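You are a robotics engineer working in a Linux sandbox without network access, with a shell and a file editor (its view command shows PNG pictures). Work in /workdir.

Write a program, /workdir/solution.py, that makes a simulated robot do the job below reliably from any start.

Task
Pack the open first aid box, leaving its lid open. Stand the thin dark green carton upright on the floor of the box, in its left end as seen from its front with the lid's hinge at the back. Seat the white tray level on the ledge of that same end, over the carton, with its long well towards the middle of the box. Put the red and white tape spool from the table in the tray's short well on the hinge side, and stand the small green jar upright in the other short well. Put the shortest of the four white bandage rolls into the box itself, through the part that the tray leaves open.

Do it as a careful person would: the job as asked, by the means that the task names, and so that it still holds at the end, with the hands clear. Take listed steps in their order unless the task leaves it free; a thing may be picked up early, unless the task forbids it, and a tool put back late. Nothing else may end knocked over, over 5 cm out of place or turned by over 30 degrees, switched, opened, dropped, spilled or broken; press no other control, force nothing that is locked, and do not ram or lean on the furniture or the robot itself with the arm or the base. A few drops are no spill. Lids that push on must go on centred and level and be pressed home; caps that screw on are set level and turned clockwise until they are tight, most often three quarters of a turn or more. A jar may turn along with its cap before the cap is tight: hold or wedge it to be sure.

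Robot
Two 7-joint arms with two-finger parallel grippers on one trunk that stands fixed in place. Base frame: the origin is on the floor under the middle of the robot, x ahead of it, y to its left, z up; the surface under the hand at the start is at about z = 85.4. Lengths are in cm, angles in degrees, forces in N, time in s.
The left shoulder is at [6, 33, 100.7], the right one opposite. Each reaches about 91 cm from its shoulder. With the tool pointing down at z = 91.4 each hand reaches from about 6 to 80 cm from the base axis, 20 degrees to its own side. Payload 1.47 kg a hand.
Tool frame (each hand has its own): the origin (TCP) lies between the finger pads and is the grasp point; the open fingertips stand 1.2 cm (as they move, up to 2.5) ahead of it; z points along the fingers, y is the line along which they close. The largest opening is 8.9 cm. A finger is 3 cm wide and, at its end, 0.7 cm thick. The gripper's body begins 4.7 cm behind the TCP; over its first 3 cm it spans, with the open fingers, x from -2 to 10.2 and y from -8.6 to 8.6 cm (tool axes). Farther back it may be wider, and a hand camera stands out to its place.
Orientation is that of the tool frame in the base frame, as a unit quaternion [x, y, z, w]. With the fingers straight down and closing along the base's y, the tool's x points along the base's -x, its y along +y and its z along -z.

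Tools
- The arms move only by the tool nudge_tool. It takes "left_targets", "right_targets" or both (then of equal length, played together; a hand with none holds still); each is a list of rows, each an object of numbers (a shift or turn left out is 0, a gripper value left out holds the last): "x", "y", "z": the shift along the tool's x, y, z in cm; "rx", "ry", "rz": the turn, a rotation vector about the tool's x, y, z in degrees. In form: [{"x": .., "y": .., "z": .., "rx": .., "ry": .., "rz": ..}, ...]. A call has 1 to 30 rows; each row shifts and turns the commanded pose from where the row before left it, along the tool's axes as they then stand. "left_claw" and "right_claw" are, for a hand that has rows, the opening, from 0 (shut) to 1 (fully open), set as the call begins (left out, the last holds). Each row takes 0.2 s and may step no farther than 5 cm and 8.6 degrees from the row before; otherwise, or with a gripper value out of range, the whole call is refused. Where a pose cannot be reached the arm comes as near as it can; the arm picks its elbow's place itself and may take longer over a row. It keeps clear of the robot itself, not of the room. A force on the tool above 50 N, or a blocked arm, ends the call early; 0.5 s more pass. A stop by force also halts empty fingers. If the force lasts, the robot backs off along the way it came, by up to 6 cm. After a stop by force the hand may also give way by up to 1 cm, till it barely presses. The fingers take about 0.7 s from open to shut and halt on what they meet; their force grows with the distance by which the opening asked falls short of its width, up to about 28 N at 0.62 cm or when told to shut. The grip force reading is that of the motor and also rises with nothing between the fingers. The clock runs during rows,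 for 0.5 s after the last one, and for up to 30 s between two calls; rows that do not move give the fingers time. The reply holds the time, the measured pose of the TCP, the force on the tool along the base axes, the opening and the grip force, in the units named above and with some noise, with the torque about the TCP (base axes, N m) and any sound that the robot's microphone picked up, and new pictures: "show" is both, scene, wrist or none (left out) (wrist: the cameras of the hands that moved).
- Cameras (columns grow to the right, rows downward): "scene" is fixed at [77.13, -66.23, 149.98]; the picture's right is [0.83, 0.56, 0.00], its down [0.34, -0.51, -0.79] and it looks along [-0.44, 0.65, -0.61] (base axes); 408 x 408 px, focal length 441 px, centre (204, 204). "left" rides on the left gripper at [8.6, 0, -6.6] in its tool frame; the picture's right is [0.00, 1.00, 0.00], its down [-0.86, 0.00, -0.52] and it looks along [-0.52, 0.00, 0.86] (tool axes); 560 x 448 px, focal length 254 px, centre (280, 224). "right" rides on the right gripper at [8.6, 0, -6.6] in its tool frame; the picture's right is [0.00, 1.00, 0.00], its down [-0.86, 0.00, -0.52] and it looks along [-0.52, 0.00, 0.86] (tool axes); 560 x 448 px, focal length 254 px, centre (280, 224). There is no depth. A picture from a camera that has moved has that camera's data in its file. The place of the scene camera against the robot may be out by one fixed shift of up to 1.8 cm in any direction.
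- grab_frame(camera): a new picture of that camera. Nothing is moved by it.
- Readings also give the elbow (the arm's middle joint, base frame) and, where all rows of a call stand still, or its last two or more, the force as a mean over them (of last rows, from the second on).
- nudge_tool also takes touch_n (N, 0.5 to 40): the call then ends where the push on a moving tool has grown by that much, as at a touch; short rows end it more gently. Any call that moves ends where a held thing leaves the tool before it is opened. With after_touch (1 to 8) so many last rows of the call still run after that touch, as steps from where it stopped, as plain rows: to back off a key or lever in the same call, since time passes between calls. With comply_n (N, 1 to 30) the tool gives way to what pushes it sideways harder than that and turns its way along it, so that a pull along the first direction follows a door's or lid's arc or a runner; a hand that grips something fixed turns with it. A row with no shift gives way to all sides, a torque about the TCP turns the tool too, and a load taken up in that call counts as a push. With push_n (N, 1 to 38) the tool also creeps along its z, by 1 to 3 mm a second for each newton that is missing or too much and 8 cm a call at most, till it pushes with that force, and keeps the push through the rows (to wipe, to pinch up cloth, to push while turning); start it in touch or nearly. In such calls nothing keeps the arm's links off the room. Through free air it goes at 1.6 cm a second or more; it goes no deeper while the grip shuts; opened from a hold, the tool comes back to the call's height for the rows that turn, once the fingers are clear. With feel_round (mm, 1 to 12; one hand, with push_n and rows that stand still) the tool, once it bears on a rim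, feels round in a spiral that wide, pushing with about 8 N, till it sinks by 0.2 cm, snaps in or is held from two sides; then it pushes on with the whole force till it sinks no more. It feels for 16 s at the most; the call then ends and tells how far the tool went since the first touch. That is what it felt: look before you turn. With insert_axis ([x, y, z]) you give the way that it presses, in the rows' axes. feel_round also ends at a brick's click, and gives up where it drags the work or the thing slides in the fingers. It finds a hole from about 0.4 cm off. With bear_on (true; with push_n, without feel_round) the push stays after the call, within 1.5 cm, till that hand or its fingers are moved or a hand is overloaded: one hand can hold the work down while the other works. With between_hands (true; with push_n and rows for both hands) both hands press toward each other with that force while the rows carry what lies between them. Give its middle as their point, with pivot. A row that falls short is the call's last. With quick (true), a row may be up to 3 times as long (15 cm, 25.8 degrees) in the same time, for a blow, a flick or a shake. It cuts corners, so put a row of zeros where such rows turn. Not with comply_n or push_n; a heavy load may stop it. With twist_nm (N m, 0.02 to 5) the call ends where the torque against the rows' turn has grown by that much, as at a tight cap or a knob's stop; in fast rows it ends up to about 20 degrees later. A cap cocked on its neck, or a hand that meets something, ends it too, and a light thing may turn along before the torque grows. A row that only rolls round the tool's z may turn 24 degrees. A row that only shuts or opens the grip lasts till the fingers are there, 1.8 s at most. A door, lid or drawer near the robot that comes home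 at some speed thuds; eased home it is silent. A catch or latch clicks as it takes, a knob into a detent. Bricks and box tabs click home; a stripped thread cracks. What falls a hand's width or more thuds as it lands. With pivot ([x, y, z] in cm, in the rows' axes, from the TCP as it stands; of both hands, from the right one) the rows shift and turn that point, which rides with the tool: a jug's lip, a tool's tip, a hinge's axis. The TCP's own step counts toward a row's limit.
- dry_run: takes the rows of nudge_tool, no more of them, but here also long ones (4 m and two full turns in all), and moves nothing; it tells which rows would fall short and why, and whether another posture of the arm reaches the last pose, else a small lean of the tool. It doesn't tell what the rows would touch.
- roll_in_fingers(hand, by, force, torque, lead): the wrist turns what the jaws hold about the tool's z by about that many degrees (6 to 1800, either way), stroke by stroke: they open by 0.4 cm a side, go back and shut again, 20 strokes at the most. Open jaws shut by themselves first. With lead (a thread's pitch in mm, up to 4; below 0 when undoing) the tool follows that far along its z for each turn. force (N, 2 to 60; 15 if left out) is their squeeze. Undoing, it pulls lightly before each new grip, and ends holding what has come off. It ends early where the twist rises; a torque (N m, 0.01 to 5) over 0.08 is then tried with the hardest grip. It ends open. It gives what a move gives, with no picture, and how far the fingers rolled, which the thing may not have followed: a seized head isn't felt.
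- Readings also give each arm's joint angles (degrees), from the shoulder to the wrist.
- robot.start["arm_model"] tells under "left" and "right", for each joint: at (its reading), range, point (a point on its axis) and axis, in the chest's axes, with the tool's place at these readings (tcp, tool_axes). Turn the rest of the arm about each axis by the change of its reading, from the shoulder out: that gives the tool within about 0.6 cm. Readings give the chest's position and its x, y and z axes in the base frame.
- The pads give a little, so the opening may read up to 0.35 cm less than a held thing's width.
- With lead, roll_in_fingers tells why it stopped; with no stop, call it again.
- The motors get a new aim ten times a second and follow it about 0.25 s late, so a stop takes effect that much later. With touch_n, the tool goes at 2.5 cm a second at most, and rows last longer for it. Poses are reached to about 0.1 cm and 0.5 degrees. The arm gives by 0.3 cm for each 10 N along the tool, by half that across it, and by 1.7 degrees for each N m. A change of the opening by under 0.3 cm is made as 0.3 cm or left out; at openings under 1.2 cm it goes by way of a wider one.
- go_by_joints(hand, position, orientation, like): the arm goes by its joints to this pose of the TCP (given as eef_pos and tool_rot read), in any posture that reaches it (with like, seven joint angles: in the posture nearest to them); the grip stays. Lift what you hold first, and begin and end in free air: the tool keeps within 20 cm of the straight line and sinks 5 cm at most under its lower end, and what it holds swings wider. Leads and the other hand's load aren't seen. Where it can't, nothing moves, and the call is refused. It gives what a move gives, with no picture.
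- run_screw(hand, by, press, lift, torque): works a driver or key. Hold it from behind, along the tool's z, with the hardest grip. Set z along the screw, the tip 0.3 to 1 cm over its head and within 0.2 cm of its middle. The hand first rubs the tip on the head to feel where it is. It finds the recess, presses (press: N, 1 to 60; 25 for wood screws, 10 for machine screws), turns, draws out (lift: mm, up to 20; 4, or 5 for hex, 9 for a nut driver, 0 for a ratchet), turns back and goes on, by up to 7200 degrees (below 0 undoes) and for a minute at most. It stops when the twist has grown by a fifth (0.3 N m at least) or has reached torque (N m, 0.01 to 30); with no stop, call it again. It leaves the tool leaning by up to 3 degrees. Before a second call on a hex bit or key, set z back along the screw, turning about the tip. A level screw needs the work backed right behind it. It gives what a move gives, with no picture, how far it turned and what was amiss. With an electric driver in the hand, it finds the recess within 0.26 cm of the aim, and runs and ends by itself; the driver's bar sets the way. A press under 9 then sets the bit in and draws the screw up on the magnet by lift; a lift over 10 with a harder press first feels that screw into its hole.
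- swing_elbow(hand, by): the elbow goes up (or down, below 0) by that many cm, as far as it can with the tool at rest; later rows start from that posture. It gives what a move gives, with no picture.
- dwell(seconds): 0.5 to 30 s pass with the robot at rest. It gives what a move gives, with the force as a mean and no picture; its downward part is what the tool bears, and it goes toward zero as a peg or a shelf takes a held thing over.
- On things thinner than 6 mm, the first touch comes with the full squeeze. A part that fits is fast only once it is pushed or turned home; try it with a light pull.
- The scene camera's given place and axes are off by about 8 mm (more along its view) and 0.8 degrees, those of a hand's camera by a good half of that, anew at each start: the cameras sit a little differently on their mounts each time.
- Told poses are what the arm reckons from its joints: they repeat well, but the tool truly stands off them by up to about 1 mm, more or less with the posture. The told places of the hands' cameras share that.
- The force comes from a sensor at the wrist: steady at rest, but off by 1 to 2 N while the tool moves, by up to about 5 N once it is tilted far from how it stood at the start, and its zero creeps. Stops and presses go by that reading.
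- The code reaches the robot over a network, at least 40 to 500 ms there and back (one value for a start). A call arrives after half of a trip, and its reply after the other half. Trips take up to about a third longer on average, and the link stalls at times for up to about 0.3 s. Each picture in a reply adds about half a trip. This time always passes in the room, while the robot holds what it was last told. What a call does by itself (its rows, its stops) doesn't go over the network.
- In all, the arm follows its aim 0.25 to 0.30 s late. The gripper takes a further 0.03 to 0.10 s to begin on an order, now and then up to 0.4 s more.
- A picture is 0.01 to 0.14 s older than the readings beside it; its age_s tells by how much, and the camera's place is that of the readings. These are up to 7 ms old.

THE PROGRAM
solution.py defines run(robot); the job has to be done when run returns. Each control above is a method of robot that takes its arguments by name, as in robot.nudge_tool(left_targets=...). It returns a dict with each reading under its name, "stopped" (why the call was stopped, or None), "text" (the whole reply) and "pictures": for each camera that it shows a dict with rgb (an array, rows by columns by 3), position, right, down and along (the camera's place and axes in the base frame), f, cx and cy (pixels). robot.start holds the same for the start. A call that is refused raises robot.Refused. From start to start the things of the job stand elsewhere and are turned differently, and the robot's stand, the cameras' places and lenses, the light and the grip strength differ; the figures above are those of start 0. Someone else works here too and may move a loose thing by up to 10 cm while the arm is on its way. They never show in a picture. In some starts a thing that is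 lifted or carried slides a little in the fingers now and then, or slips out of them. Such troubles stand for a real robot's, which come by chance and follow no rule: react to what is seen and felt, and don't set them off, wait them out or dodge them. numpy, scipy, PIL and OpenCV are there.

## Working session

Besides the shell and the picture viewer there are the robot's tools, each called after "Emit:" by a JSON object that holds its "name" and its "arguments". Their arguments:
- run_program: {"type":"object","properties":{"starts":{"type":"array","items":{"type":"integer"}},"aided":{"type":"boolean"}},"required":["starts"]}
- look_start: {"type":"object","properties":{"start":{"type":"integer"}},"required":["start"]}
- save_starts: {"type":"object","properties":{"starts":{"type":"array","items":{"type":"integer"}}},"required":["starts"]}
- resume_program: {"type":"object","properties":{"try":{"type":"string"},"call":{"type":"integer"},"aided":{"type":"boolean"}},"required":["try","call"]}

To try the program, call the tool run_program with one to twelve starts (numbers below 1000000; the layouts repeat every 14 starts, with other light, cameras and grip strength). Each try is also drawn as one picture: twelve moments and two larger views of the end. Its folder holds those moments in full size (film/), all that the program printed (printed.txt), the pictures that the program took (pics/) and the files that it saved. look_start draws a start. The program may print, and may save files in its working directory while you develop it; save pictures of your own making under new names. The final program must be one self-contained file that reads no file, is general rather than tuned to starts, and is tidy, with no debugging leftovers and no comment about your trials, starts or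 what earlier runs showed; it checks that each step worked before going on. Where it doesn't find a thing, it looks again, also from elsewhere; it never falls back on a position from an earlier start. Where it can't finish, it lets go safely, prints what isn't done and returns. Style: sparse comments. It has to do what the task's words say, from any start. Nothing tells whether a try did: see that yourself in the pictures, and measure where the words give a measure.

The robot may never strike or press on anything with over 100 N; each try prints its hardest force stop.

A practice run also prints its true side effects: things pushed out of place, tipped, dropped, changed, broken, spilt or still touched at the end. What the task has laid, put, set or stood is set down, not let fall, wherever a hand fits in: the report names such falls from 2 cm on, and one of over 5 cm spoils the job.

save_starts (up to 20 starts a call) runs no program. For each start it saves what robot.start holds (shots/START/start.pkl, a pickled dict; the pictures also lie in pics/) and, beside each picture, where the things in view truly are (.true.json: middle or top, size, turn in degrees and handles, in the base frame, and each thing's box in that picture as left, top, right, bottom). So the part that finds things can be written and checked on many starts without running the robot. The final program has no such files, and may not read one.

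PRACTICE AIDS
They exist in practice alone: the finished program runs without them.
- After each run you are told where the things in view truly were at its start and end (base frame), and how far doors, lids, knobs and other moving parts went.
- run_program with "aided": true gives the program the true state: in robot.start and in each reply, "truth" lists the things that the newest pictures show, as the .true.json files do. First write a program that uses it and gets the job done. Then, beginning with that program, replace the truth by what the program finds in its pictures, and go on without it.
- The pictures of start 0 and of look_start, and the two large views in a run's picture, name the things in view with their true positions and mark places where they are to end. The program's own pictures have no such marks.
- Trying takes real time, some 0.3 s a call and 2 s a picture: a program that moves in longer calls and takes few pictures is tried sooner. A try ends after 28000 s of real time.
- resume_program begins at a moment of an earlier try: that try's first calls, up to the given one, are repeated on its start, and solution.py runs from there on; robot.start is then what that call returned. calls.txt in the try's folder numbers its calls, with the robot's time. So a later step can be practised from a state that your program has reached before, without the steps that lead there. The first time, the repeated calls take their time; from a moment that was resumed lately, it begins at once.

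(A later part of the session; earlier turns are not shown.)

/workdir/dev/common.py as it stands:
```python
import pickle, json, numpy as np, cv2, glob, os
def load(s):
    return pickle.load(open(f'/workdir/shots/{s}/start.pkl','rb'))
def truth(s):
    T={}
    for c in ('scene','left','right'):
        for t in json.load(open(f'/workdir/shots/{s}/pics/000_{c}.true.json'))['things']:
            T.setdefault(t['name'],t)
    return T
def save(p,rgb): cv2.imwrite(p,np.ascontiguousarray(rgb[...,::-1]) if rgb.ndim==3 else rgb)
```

View /workdir/dev/v/m0.png

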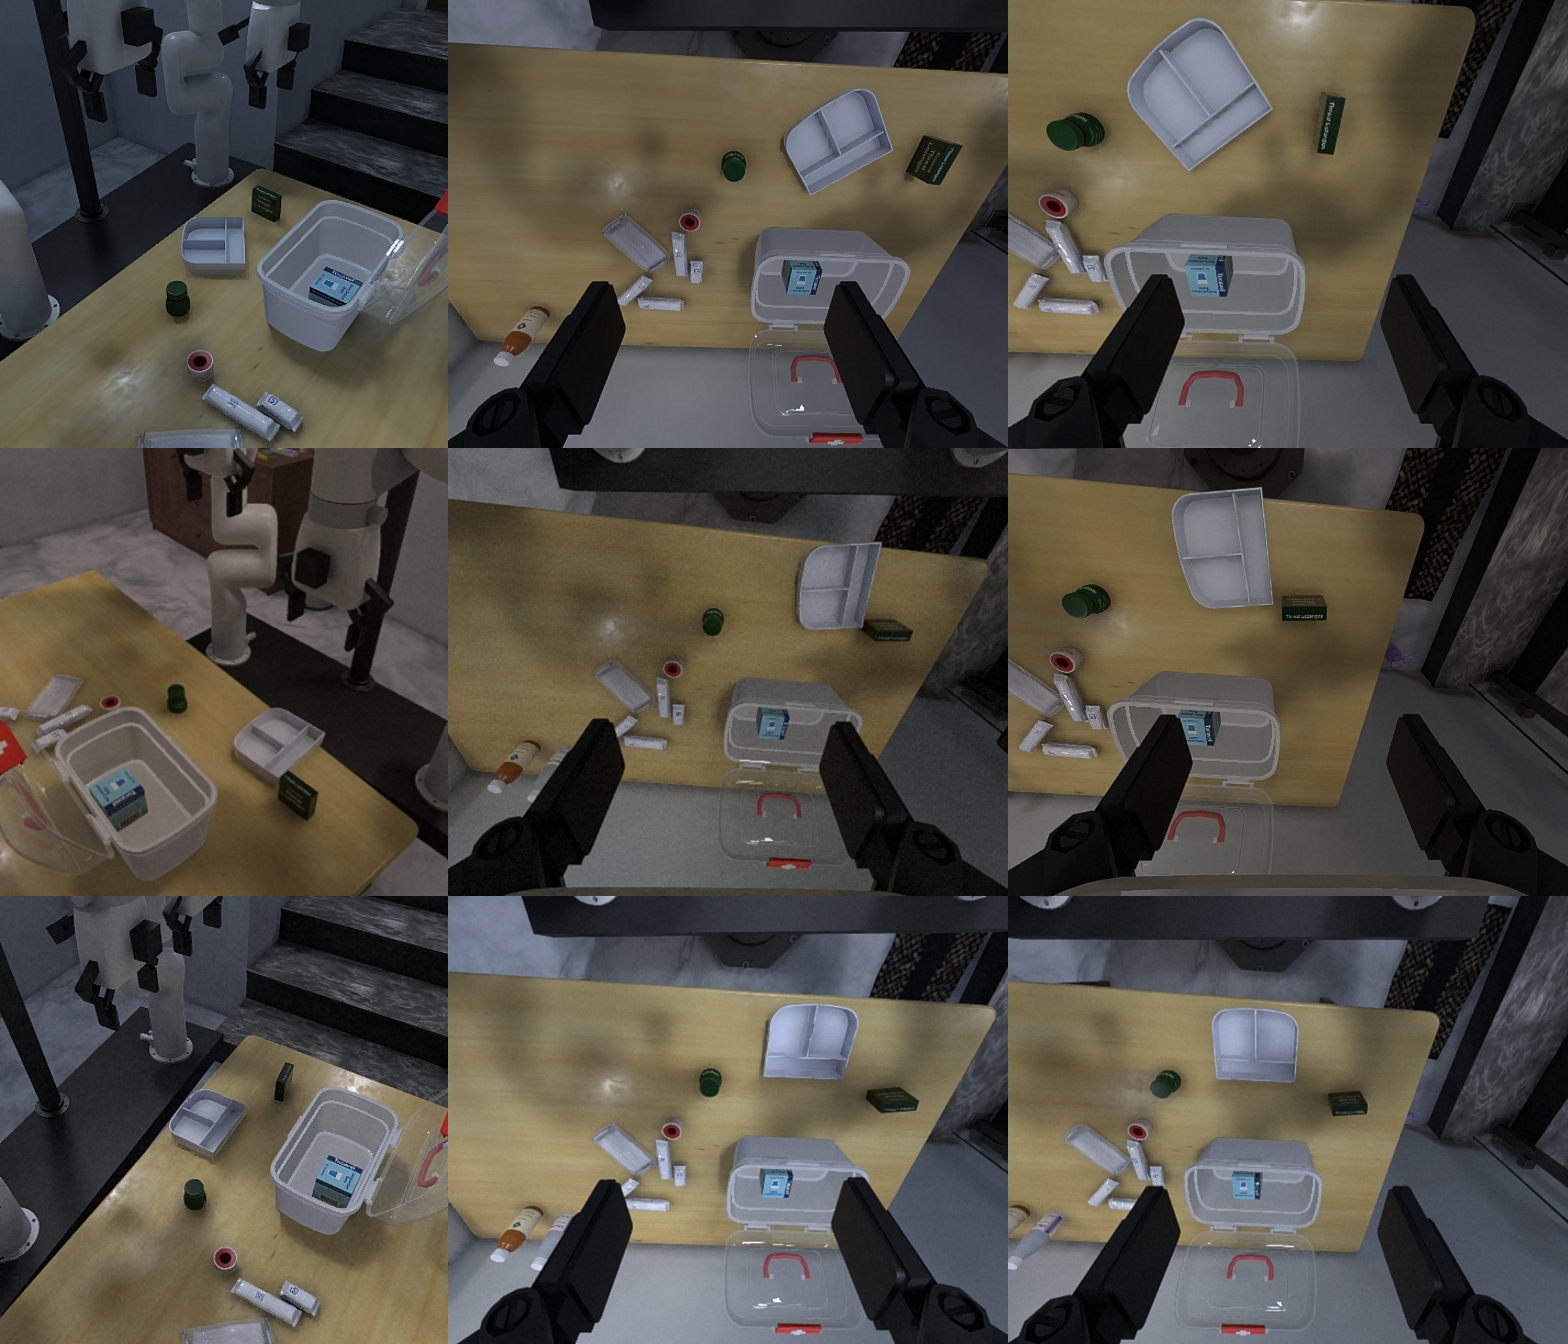

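View /workdir/dev/v/m1.png

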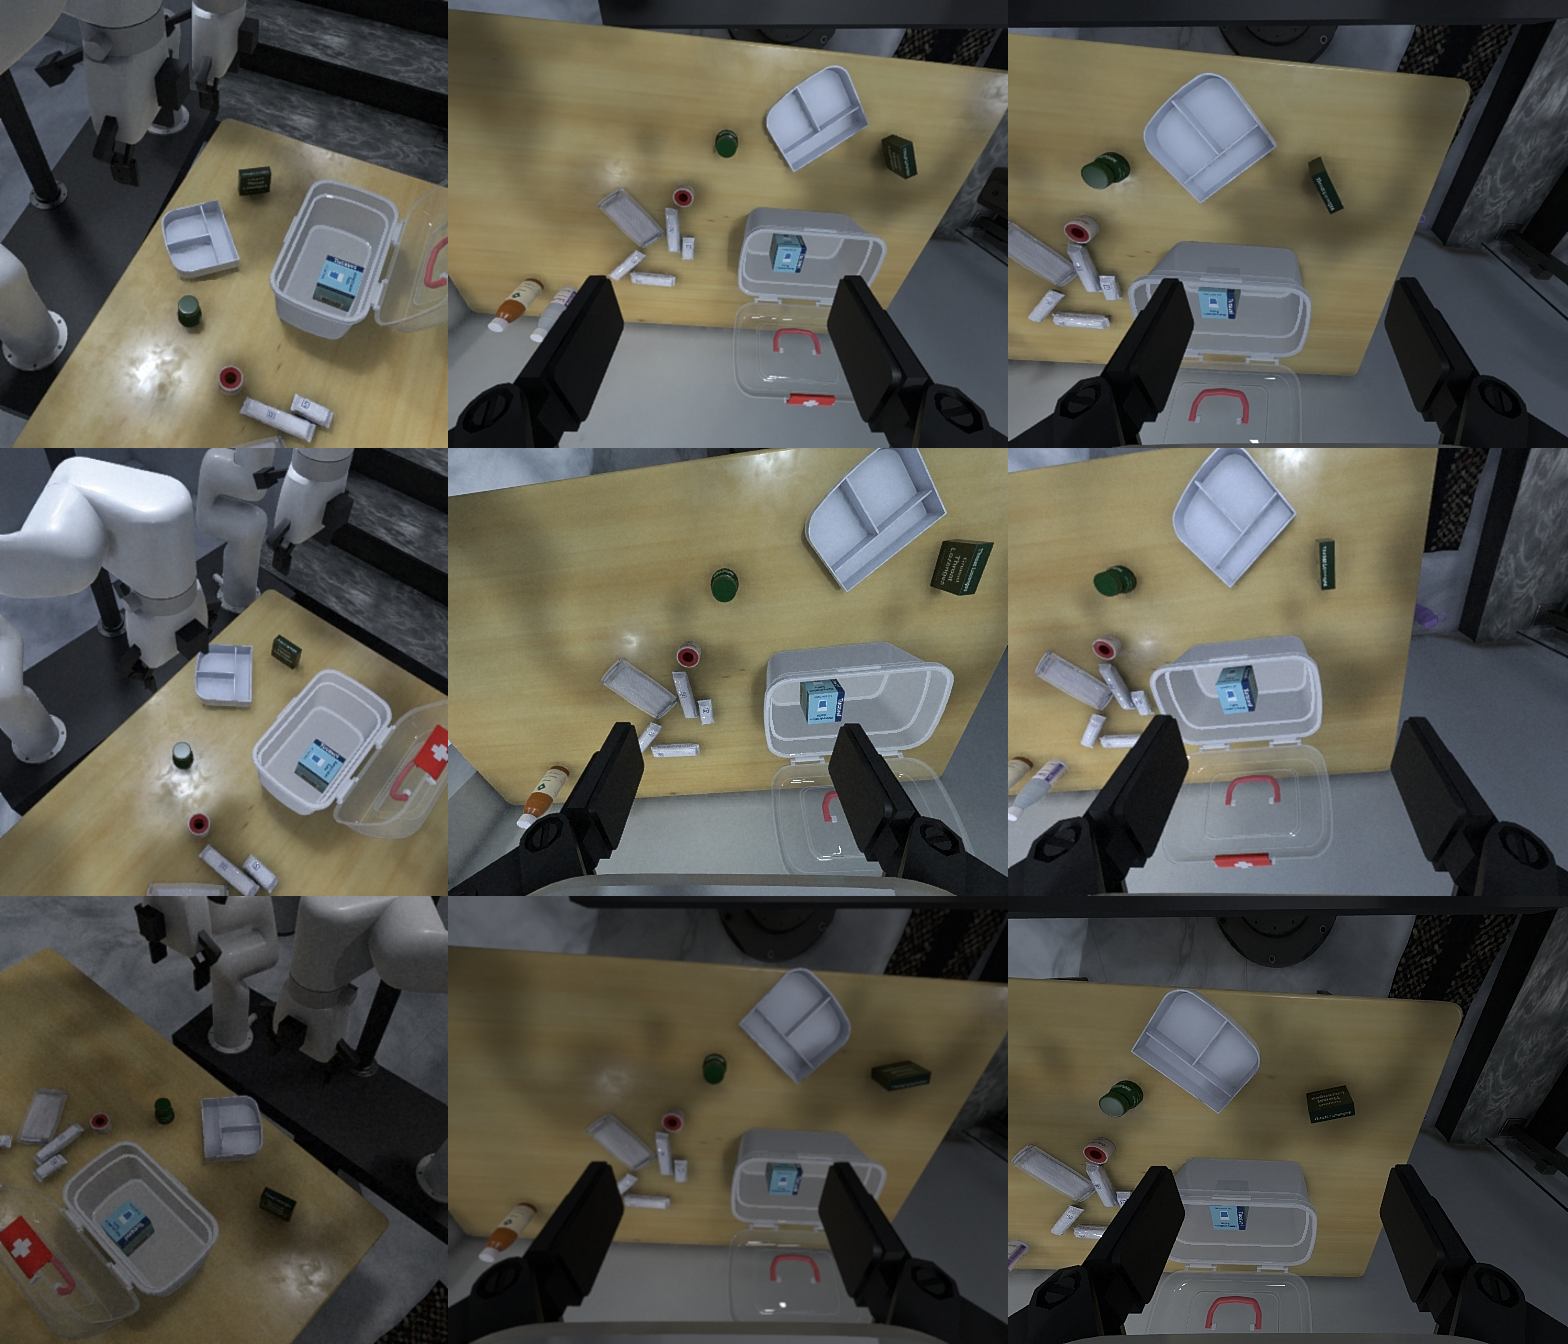

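View /workdir/dev/v/m2.png

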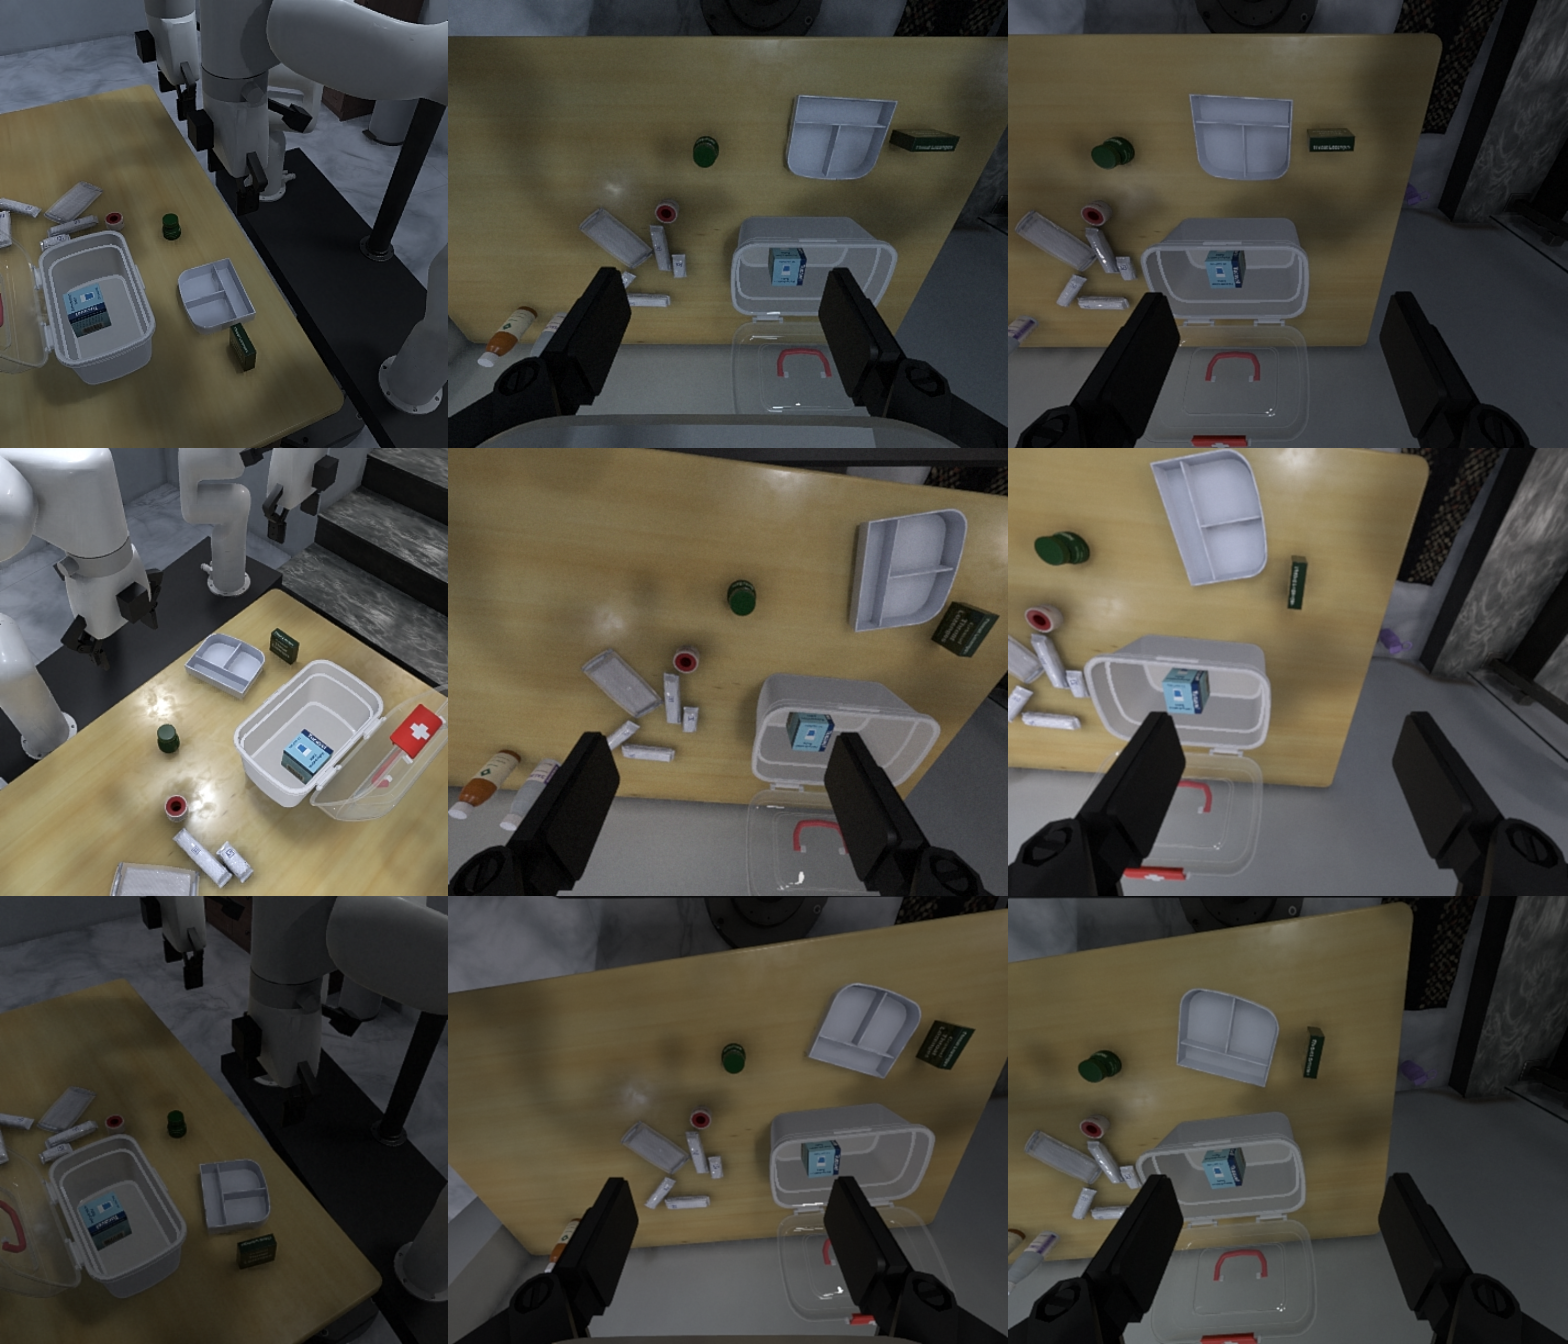

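View /workdir/dev/v/m3.png

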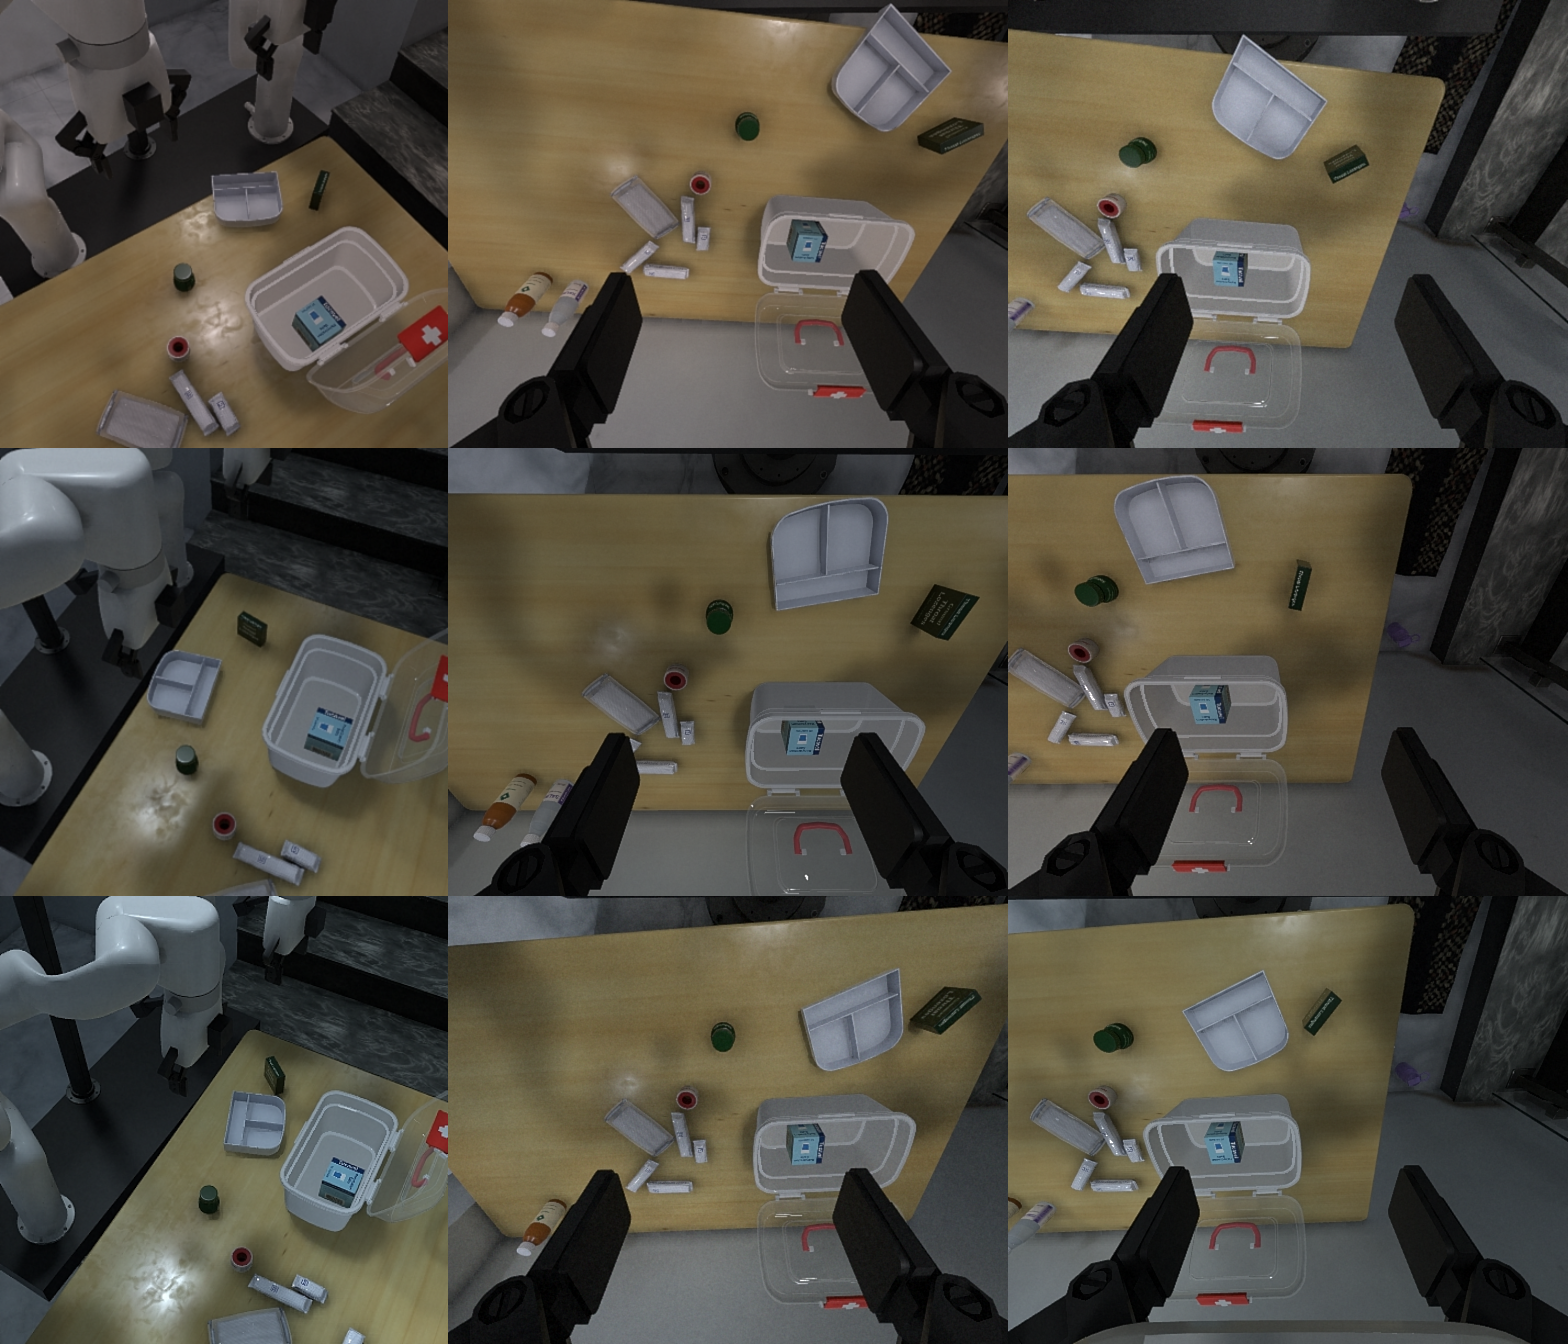

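```bash
cd /workdir/dev; python3 -c "
from common import *
from scipy.spatial.transform import Rotation as Ro
np.set_printoptions(precision=3,suppress=True,linewidth=200)
for s in range(20):
    d=load(s)
    o=[]
    for h in ('left','right'):
        R=Ro.from_quat(d[h+'_tool_rot']).as_matrix(); p=np.array(d[h+'_eef_pos']); c=d['pictures'][h]
        Rc=R.T@np.c_[c['right'],c['down'],c['along']]
        o+=[(R.T@(c['position']-p)).round(2),Rc[:,2],Rc[:,0]]
    print(s,*o)
for s in range(14):
    T=truth(s); b=T['first aid box']; 
    j=np.array(T['green balm jar']['centre'][:2]); 
    a=np.radians(b['yaw']); R=np.array([[np.cos(a),-np.sin(a)],[np.sin(a),np.cos(a)]])
    f=lambda p:(R.T@(np.array(p[:2])-b['centre'][:2])).round(1)
    print(s,[ (f(T[n].get('centre',T[n].get('top'))),T[n].get('yaw',0)-b['yaw']) for n in ['first aid box ledge','dark green carton','white tray','green balm jar','tape spool','short bandage roll']].__repr__().replace('array',''))
    t=T['white tray']; a=np.radians(t['yaw']); R=np.array([[np.cos(a),-np.sin(a)],[np.sin(a),np.cos(a)]])
    print('     ',[(R.T@(np.array(T[n]['top'][:2])-t['centre'][:2])).round(2) for n in ['tray\'s back well','tray\'s front well']])
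"

```

```text
0 [ 8.67 -0.03 -6.53] [-0.518  0.001  0.855] [-0.001  1.    -0.002] [ 8.76  0.01 -6.67] [-0.518 -0.001  0.855] [-0.001  1.     0.   ]
1 [ 8.66 -0.01 -6.54] [-0.516  0.     0.857] [-0.  1. -0.] [ 8.75  0.01 -6.69] [-0.516 -0.001  0.857] [-0.001  1.     0.001]
2 [ 8.66 -0.05 -6.54] [-0.518 -0.002  0.855] [-0.002  1.     0.001] [ 8.71 -0.03 -6.67] [-0.518 -0.001  0.855] [-0.001  1.     0.   ]
3 [ 8.66 -0.02 -6.53] [-0.518 -0.     0.855] [-0.001  1.    -0.001] [ 8.76  0.01 -6.67] [-0.518 -0.     0.855] [-0.001  1.    -0.001]
4 [ 8.65 -0.03 -6.5 ] [-0.517  0.001  0.856] [-0.001  1.    -0.001] [ 8.74 -0.02 -6.68] [-0.519 -0.001  0.855] [-0.001  1.     0.   ]
5 [ 8.65 -0.02 -6.54] [-0.517  0.002  0.856] [ 0.     1.    -0.003] [ 8.73 -0.05 -6.68] [-0.517  0.002  0.856] [ 0.001  1.    -0.002]
6 [ 8.64 -0.03 -6.55] [-0.518 -0.     0.856] [0.001 1.    0.001] [ 8.77 -0.01 -6.67] [-0.518  0.001  0.855] [0.002 1.    0.   ]
7 [ 8.66 -0.05 -6.56] [-0.518 -0.     0.856] [0.002 1.    0.002] [ 8.75  0.   -6.66] [-0.517 -0.001  0.856] [0.    1.    0.001]
8 [ 8.67 -0.02 -6.51] [-0.516  0.001  0.856] [ 0.001  1.    -0.001] [ 8.73 -0.02 -6.7 ] [-0.517  0.002  0.856] [ 0.001  1.    -0.002]
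9 [ 8.67 -0.03 -6.57] [-0.517  0.     0.856] [-0.001  1.    -0.001] [ 8.72 -0.01 -6.7 ] [-0.517  0.001  0.856] [-0.     1.    -0.001]
10 [ 8.64 -0.04 -6.52] [-0.518  0.001  0.855] [-0.001  1.    -0.001] [ 8.74 -0.01 -6.67] [-0.517  0.001  0.856] [-0.001  1.    -0.002]
11 [ 8.65 -0.05 -6.54] [-0.516  0.001  0.857] [ 0.001  1.    -0.   ] [ 8.74 -0.   -6.69] [-0.516  0.     0.857] [-0.001  1.    -0.001]
12 [ 8.65 -0.04 -6.56] [-0.516 -0.003  0.857] [-0.001  1.     0.003] [ 8.74 -0.04 -6.7 ] [-0.516 -0.003  0.857] [-0.001  1.     0.002]
13 [ 8.67 -0.05 -6.55] [-0.517 -0.     0.856] [-0.001  1.    -0.   ] [ 8.75  0.   -6.68] [-0.518 -0.001  0.855] [-0.001  1.     0.   ]
14 [ 8.66 -0.01 -6.51] [-0.517 -0.003  0.856] [-0.001  1.     0.003] [ 8.72 -0.02 -6.67] [-0.517 -0.001  0.856] [0.001 1.    0.001]
15 [ 8.64 -0.02 -6.52] [-0.518  0.     0.856] [0.001 1.    0.   ] [ 8.75 -0.05 -6.7 ] [-0.518  0.     0.856] [ 0.  1. -0.]
16 [ 8.65 -0.05 -6.56] [-0.517  0.001  0.856] [-0.001  1.    -0.001] [ 8.78 -0.03 -6.66] [-0.518  0.     0.856] [-0.001  1.    -0.001]
17 [ 8.66 -0.05 -6.53] [-0.516  0.002  0.857] [ 0.003  1.    -0.001] [ 8.74  0.01 -6.68] [-0.517  0.001  0.856] [ 0.001  1.    -0.   ]
18 [ 8.67 -0.04 -6.52] [-0.516 -0.001  0.856] [0.    1.    0.001] [ 8.75 -0.02 -6.7 ] [-0.516 -0.001  0.856] [-0.  1.  0.]
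19 [ 8.67 -0.03 -6.52] [-0.517  0.     0.856] [-0.001  1.    -0.001] [ 8.75 -0.01 -6.7 ] [-0.516 -0.     0.856] [-0.001  1.    -0.   ]
0 [(([-6.3, -0.3]), 0.0), (([-15.1, -23.3]), -4.0), (([  1.6, -25.1]), 127.0), (([ 18.2, -20.2]), 0.0), (([26. , -8.5]), 20.0), (([25.2,  5.4]), 93.0)]
      [array([-1.62,  3.5 ]), array([-1.68, -3.57])]
1 [(([-6.3, -0.3]), 0.0), (([-15.7, -22.4]), 96.0), (([ -3.6, -28.7]), 189.0), (([ 18. , -20.3]), 0.0), (([26. , -8.8]), 20.0), (([25.2,  5.2]), 95.0)]
      [array([-1.56,  3.52]), array([-1.65, -3.49])]
2 [(([-6.3, -0.3]), 0.0), (([-17.4, -19. ]), 98.0), (([  0.8, -28.8]), 91.0), (([ 18.1, -20.3]), 0.0), (([26. , -8.7]), 20.0), (([25.2,  5.3]), 94.0)]
      [array([-1.59,  3.52]), array([-1.62, -3.49])]
3 [(([-6.3, -0.3]), 0.0), (([-14.2, -21. ]), 33.0), (([  3.1, -25.9]), 131.0), (([ 17.8, -20.4]), 0.0), (([25.9, -8.8]), 20.0), (([25.2,  5.1]), 95.0)]
      [array([-1.63,  3.54]), array([-1.67, -3.49])]
4 [(([-6.3, -0.2]), 0.0), (([-16.1, -19.2]), 0.0), (([ -2.7, -26.9]), 127.0), (([ 17.9, -20.4]), 0.0), (([25.9, -8.9]), 20.0), (([25.3,  5.1]), 83.0)]
      [array([-1.62,  3.51]), array([-1.64, -3.56])]
5 [(([-6.3, -0.2]), 0.0), (([-14.5, -21.2]), 106.0), (([  4.5, -28.2]), 50.0), (([ 17.9, -20.4]), 0.0), (([25.9, -8.8]), 20.0), (([25.2,  5.1]), 93.0)]
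      [array([-1.57,  3.59]), array([-1.6 , -3.41])]
6 [(([-6.3, -0.3]), 0.0), (([-16.6, -22.5]), 91.0), (([ -3.2, -22.1]), 267.0), (([ 18. , -20.3]), 0.0), (([26. , -8.7]), 20.0), (([25.2,  5.2]), 90.0)]
      [array([-1.59,  3.52]), array([-1.62, -3.49])]
7 [(([-6.3, -0.4]), 0.0), (([-16.1, -19.4]), 0.0), (([ -4.4, -25.9]), 14.0), (([ 17.9, -20.3]), 0.0), (([25.9, -8.7]), 20.0), (([25.1,  5.2]), 96.0)]
      [array([-1.62,  3.56]), array([-1.6 , -3.51])]
8 [(([-6.3, -0.3]), 0.0), (([-17. , -18.5]), -15.0), (([ -4.1, -22.2]), 67.0), (([ 18. , -20.3]), 0.0), (([25.9, -8.7]), 20.0), (([25.2,  5.2]), 83.0)]
      [array([-1.62,  3.49]), array([-1.6 , -3.48])]
9 [(([-6.3, -0.3]), 0.0), (([-17.8, -22. ]), 125.0), (([ -3.6, -29.4]), 241.0), (([ 17.8, -20.4]), 0.0), (([25.9, -8.9]), 20.0), (([25.2,  5.1]), 95.0)]
      [array([-1.63,  3.49]), array([-1.62, -3.5 ])]
10 [(([-6.3, -0.3]), 0.0), (([-15.6, -21.4]), -13.0), (([  3.1, -29. ]), 100.0), (([ 18. , -20.4]), 0.0), (([26. , -8.8]), 20.0), (([25.2,  5.2]), 90.0)]
      [array([-1.61,  3.53]), array([-1.63, -3.47])]
11 [(([-6.3, -0.4]), 0.0), (([-17.9, -22.7]), -40.0), (([ -4.4, -20.6]), -70.0), (([ 18. , -20.4]), 0.0), (([26. , -8.8]), 20.0), (([25.2,  5.2]), 87.0)]
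      [array([-1.65,  3.53]), array([-1.58, -3.46])]
12 [(([-6.3, -0.4]), 0.0), (([-15.9, -19.4]), 0.0), (([  5., -23.]), -75.0), (([ 18.1, -20.2]), 0.0), (([26. , -8.6]), 20.0), (([25.2,  5.4]), 96.0)]
      [array([-1.57,  3.49]), array([-1.68, -3.58])]
13 [(([-6.3, -0.3]), 0.0), (([-15.1, -22.1]), 130.0), (([  5.2, -19.2]), 166.0), (([ 17.8, -20.4]), 0.0), (([25.9, -8.9]), 20.0), (([25.3,  5. ]), 95.0)]
      [array([-1.62,  3.46]), array([-1.55, -3.49])]
```

```bash
cd /workdir; cat > dev/explib.py <<'E'
import pickle, time, os
import numpy as np
from scipy.spatial.transform import Rotation as Ro
def down(yaw, pitch=0, roll=0):
    c,s=np.cos(np.radians(yaw)),np.sin(np.radians(yaw))
    return np.array([[c,s,0],[s,-c,0],[0,0,-1.]])@Ro.from_euler('YX',[pitch,roll],degrees=True).as_matrix()
class X:
    def __init__(s,robot):
        s.robot=robot; s.r=robot.start; s.log=[('start',dict(robot.start))]
    def pose(s,h):
        return np.array(s.r[h+'_eef_pos'],float),Ro.from_quat(s.r[h+'_tool_rot']).as_matrix()
    def rows(s,h,way,step=4.0,turn=8.0):
        p,R=s.pose(h); rows=[]
        for q,Q in way:
            q=np.array(q,float); rv=Ro.from_matrix(R.T@Q).as_rotvec(degrees=True)
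            n=int(max(1,np.ceil(np.linalg.norm(q-p)/step),np.ceil(np.linalg.norm(rv)/turn)))
            for i in range(n):
                d=R.T@(q-p)/n
                rows.append(dict(zip(('x','y','z','rx','ry','rz'),map(float,[*d,*rv/n]))))
                R=R@Ro.from_rotvec(rv/n,degrees=True).as_matrix()
            p=q
        return rows
    def go(s,h,way,tag='',show='none',claw=None,step=4.0,turn=8.0,still=0,**kw):
        rows=s.rows(h,way,step,turn)+[{'x':0.0}]*still
        while rows:
            a={h+'_targets':rows[:30]}; rows=rows[30:]
            if claw is not None: a[h+'_claw']=float(claw)
            s.r=s.robot.nudge_tool(show='none' if rows else show,**a,**kw)
            if s.r['stopped']: break
        p,R=s.pose(h)
        if way: print(tag,h,'t',s.r['time'],'err',(p-way[-1][0]).round(2),Ro.from_matrix(R@way[-1][1].T).as_rotvec(degrees=True).round(2),'stop',s.r['stopped'],'w',s.r[h+'_gripper_width'],s.r[h+'_finger_force'],s.r[h+'_ft_force'],s.r[h+'_joint angles'])
        else: print(tag,h,'t',s.r['time'],p,'w',s.r[h+'_gripper_width'],s.r[h+'_finger_force'],s.r[h+'_ft_force'],s.r['stopped'])
        s.log.append((tag,dict(s.r)))
        return s.r
    def grab(s,c,tag=''):
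        r=s.robot.grab_frame(camera=c); s.log.append((tag,dict(r))); return r
    def save(s): pickle.dump(s.log,open('log.pkl','wb'))
def cam_at(c,R): return np.array(c,float)-R@np.array([8.7,0,-6.6]),R
E
cat dev/explib.py - > solution.py <<'E'
def run(robot):
    x=X(robot)
    try: body(x,robot)
    finally: x.save()
def body(x,robot):
    print([a for a in dir(robot) if not a.startswith('_')])
    L='left';Rt='right'
    x.go(Rt,[((32,-36,122),down(180))],'r0','wrist')
    g=x.grab(Rt,'r0b'); print(g.keys(),g['text'])
    print(x.r['text'])
    for i,(c,yaw,pitch) in enumerate([((31,-7.6,108),180,20),((31,-14,106),-90,0),((38,-7.6,108),0,0),((31,-1,106),90,0),((52,-6,122),0,20),((56,-12,118),-90,10),((56,-3,112),-90,15),((50,-6,118),180,5),((52,0,112),180,0),((36,9,106),180,10),((37.5,3,106),-90,0)]):
        x.go(L,[cam_at(c,down(yaw,pitch))],f'l{i}','wrist',still=2)
    print(robot.dry_run(left_targets=[{'rz':100.0},{'rz':100.0},{'x':100.}]))
    x.go(L,[((35,25,115),down(-90))],'lpark')
    for i,(c,yaw,pitch) in enumerate([((33,-23,105),180,10),((44,-32,103),180,10),((56,-33,103),180,10),((56,-38,115),180,10),((60,-39,103),270-360*0,0)][:4]):
        x.go(Rt,[cam_at(c,down(yaw,pitch))],f'r{i}','wrist',still=2)
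    x.go(Rt,[cam_at((50,-13,116),down(180,0))],'rbox','wrist',still=2)
    x.go(Rt,[cam_at((56,-5,116),down(90,0))],'rbox','wrist',still=2)
    x.go(Rt,[((35,-25,115),down(180))],'rpark')
E
```

```text
(no output)
```

Emit:
{"name": "run_program", "arguments": {"starts": [3], "aided": true}}

```text
start 3: the program ran to its end; ended at 59 s after 22 calls; force stops 0; side effects: none; picture: runs/002_start3/film.png
truly, at the start (base frame, cm): dark green carton middle [37.5, 9.2, 87.9], turned -62.0 degrees; left end of the first aid box top [57.5, -0.6, 85.1], turned -95.0 degrees; white tray middle [31.1, -7.6, 86.4], turned 36.0 degrees; first aid box ledge top [57.5, -0.5, 94.1], turned -95.0 degrees; tape spool middle [46.2, -31.8, 86.2], turned -75.0 degrees; tray's back well top [27.7, -5.7, 85.1], turned 36.0 degrees; green balm jar middle [35.3, -22.8, 87.3], turned -95.0 degrees; tray's front well top [31.8, -11.4, 85.1], turned 36.0 degrees; short bandage roll middle [60.1, -32.3, 86.1]; first aid box middle [57.2, -6.8, 91.1], turned -95.0 degrees; balm jar lid middle [35.3, -22.8, 89.5], turned -95.0 degrees; light blue carton middle [59.1, -9.2, 88.4], turned -94.0 degrees; red latch middle [73.0, -8.2, 113.0], turned to -20.0 degrees (shut 0.0, open 80.0); first aid box lid middle [72.4, -8.2, 104.1], turned to 115.0 degrees (shut 0.0, open 115.0)
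truly, at the end (base frame, cm): dark green carton middle [37.5, 9.2, 87.9], turned -62.0 degrees; left end of the first aid box top [57.5, -0.6, 85.1], turned -95.0 degrees; white tray middle [31.1, -7.6, 86.4], turned 36.0 degrees; first aid box ledge top [57.5, -0.5, 94.1], turned -95.0 degrees; tape spool middle [46.2, -31.8, 86.2], turned -75.0 degrees; tray's back well top [27.7, -5.7, 85.1], turned 36.0 degrees; green balm jar middle [35.3, -22.8, 87.3], turned -95.0 degrees; tray's front well top [31.8, -11.4, 85.1], turned 36.0 degrees; short bandage roll middle [60.1, -32.3, 86.1]; first aid box middle [57.2, -6.8, 91.1], turned -95.0 degrees; balm jar lid middle [35.3, -22.8, 89.5], turned -95.0 degrees; white tape cover middle [46.2, -31.8, 86.2], turned -75.0 degrees; bandage roll middle [55.3, -35.2, 86.1]; light blue carton middle [59.1, -9.2, 88.4], turned -94.0 degrees; gauze packet middle [52.7, -44.2, 85.3]; first aid box lid middle [72.4, -8.2, 104.1], turned to 115.0 degrees (shut 0.0, open 115.0)
truly, parts that move: red latch turns from 0 (shut) to 80 (open) degrees: -20 at the start, -20 to -20 on the way, -20 at the end; first aid box lid turns from 0 (shut) to 115 (open) degrees: 115 at the start, 115 to 115 on the way, 115 at the end; red carrying handle turns from 0 (shut) to 90 (open) degrees: 0 at the start, 0 to 0 on the way, 0 at the end
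andage roll', 'centre': [60.1, -32.3, 86.1], 'corners': [[62.5, -31.1, 85.9], [58.2, -30.6, 85.8], [58.0, -33.1, 86.3], [62.1, -33.7, 86.2]], 'top_z': 87.3}, {'name': 'first aid box', 'centre': [57.2, -6.8, 91.1], 'size': [27.5, 18.2, 12.6], 'yaw': -95.0, 'tilt': 0, 'foot_top_z': [84.8, 97.4]}, {'name': 'light blue carton', 'centre': [59.1, -9.2, 88.4], 'size': [6.2, 7.0, 6.6], 'yaw': -94.0, 'tilt': 0, 'foot_top_z': [85.1, 91.7]}, {'name': 'balm jar lid', 'centre': [35.3, -22.8, 89.5], 'size': [3.6, 3.6, 1.3], 'yaw': -95.0, 'tilt': 0, 'foot_top_z': [88.9, 90.2]}, {'name': 'white tape cover', 'centre': [46.2, -31.8, 86.2], 'size': [4.2, 4.2, 2.7], 'yaw': -75.0, 'tilt': 0, 'foot_top_z': [84.9, 87.5]}, {'name': 'red carrying handle', 'centre': [72.5, -8.2, 101.3], 'handles': [[71.8, -8.1, 99.9]], 'moves': 'turns', 'axis': [-0.09, -1.0, 0.0], 'pivot': [73.5, -8.3, 103.5], 'now': 0.0, 'shut_open': [0.0, 90.0]}, {'name': 'first aid box lid', 'centre': [72.4, -8.2, 104.1], 'handles': [[72.9, -16.7, 112.5]], 'moves': 'turns', 'axis': [0.09, 1.0, 0.0], 'pivot': [65.8, -7.6, 97.2], 'now': 115.0, 'shut_open': [0.0, 115.0]}, {'name': 'bandage roll', 'centre': [55.3, -35.2, 86.1], 'corners': [[60.4, -36.2, 86.6], [60.5, -34.7, 85.5], [50.2, -34.1, 85.5], [50.2, -35.6, 86.6]], 'top_z': 87.3}], 'pictures': {}}
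lpark left t 39.8 err [0.04 0.08 0.01] [-0.    0.16 -0.  ] stop None w 8.88 0.1 [0.2, 0.2, -0.8] [0.9, -31.9, 9.2, 115.3, 4.9, 96.3, -80.7]
r0 right t 42.6 err [ 0.04 -0.08  0.01] [ 0.01 -0.13  0.11] stop None w 8.88 0.1 [-0.8, -0.1, 0.1] [80.8, -28.2, -57.6, 128.5, -19.3, 77.5, -145.9]
r1 right t 44.8 err [-0.04 -0.01 -0.03] [ 0.11  0.1  -0.01] stop None w 8.88 0.0 [-0.7, -0.3, 0.1] [109.5, -25.9, -98.0, 110.2, -23.9, 77.8, -159.5]
r2 right t 46.9 err [-0.03 -0.05 -0.02] [0.   0.21 0.  ] stop None w 8.88 0.0 [-0.8, -0.3, 0.0] [141.4, -45.1, -118.4, 75.3, -35.5, 91.1, -159.5]
r3 right t 49.0 err [-0.05  0.    0.04] [ 0.08 -0.13 -0.35] stop None w 8.88 0.0 [-0.7, -0.2, 0.1] [148.5, -45.4, -118.2, 48.5, -37.8, 111.9, -168.0]
rbox right t 51.7 err [-0.09  0.04 -0.1 ] [-0.23  0.    0.11] stop None w 8.88 0.0 [-0.1, -0.1, -0.1] [156.6, -32.9, -111.4, 70.8, -30.7, 95.3, -141.5]
rbox right t 55.4 err [ 0.04 -0.02 -0.01] [-0.16  0.   -0.16] stop None w 8.88 0.1 [-0.3, -0.1, -0.2] [157.4, -19.0, -124.9, 80.2, -15.6, 88.7, -58.4]
rpark right t 58.7 err [-0.05 -0.07 -0.03] [0.   0.11 0.23] stop None w 8.88 0.1 [-0.4, 0.0, -0.4] [170.6, 33.3, -164.3, 115.4, 8.6, 96.9, -175.4]
```

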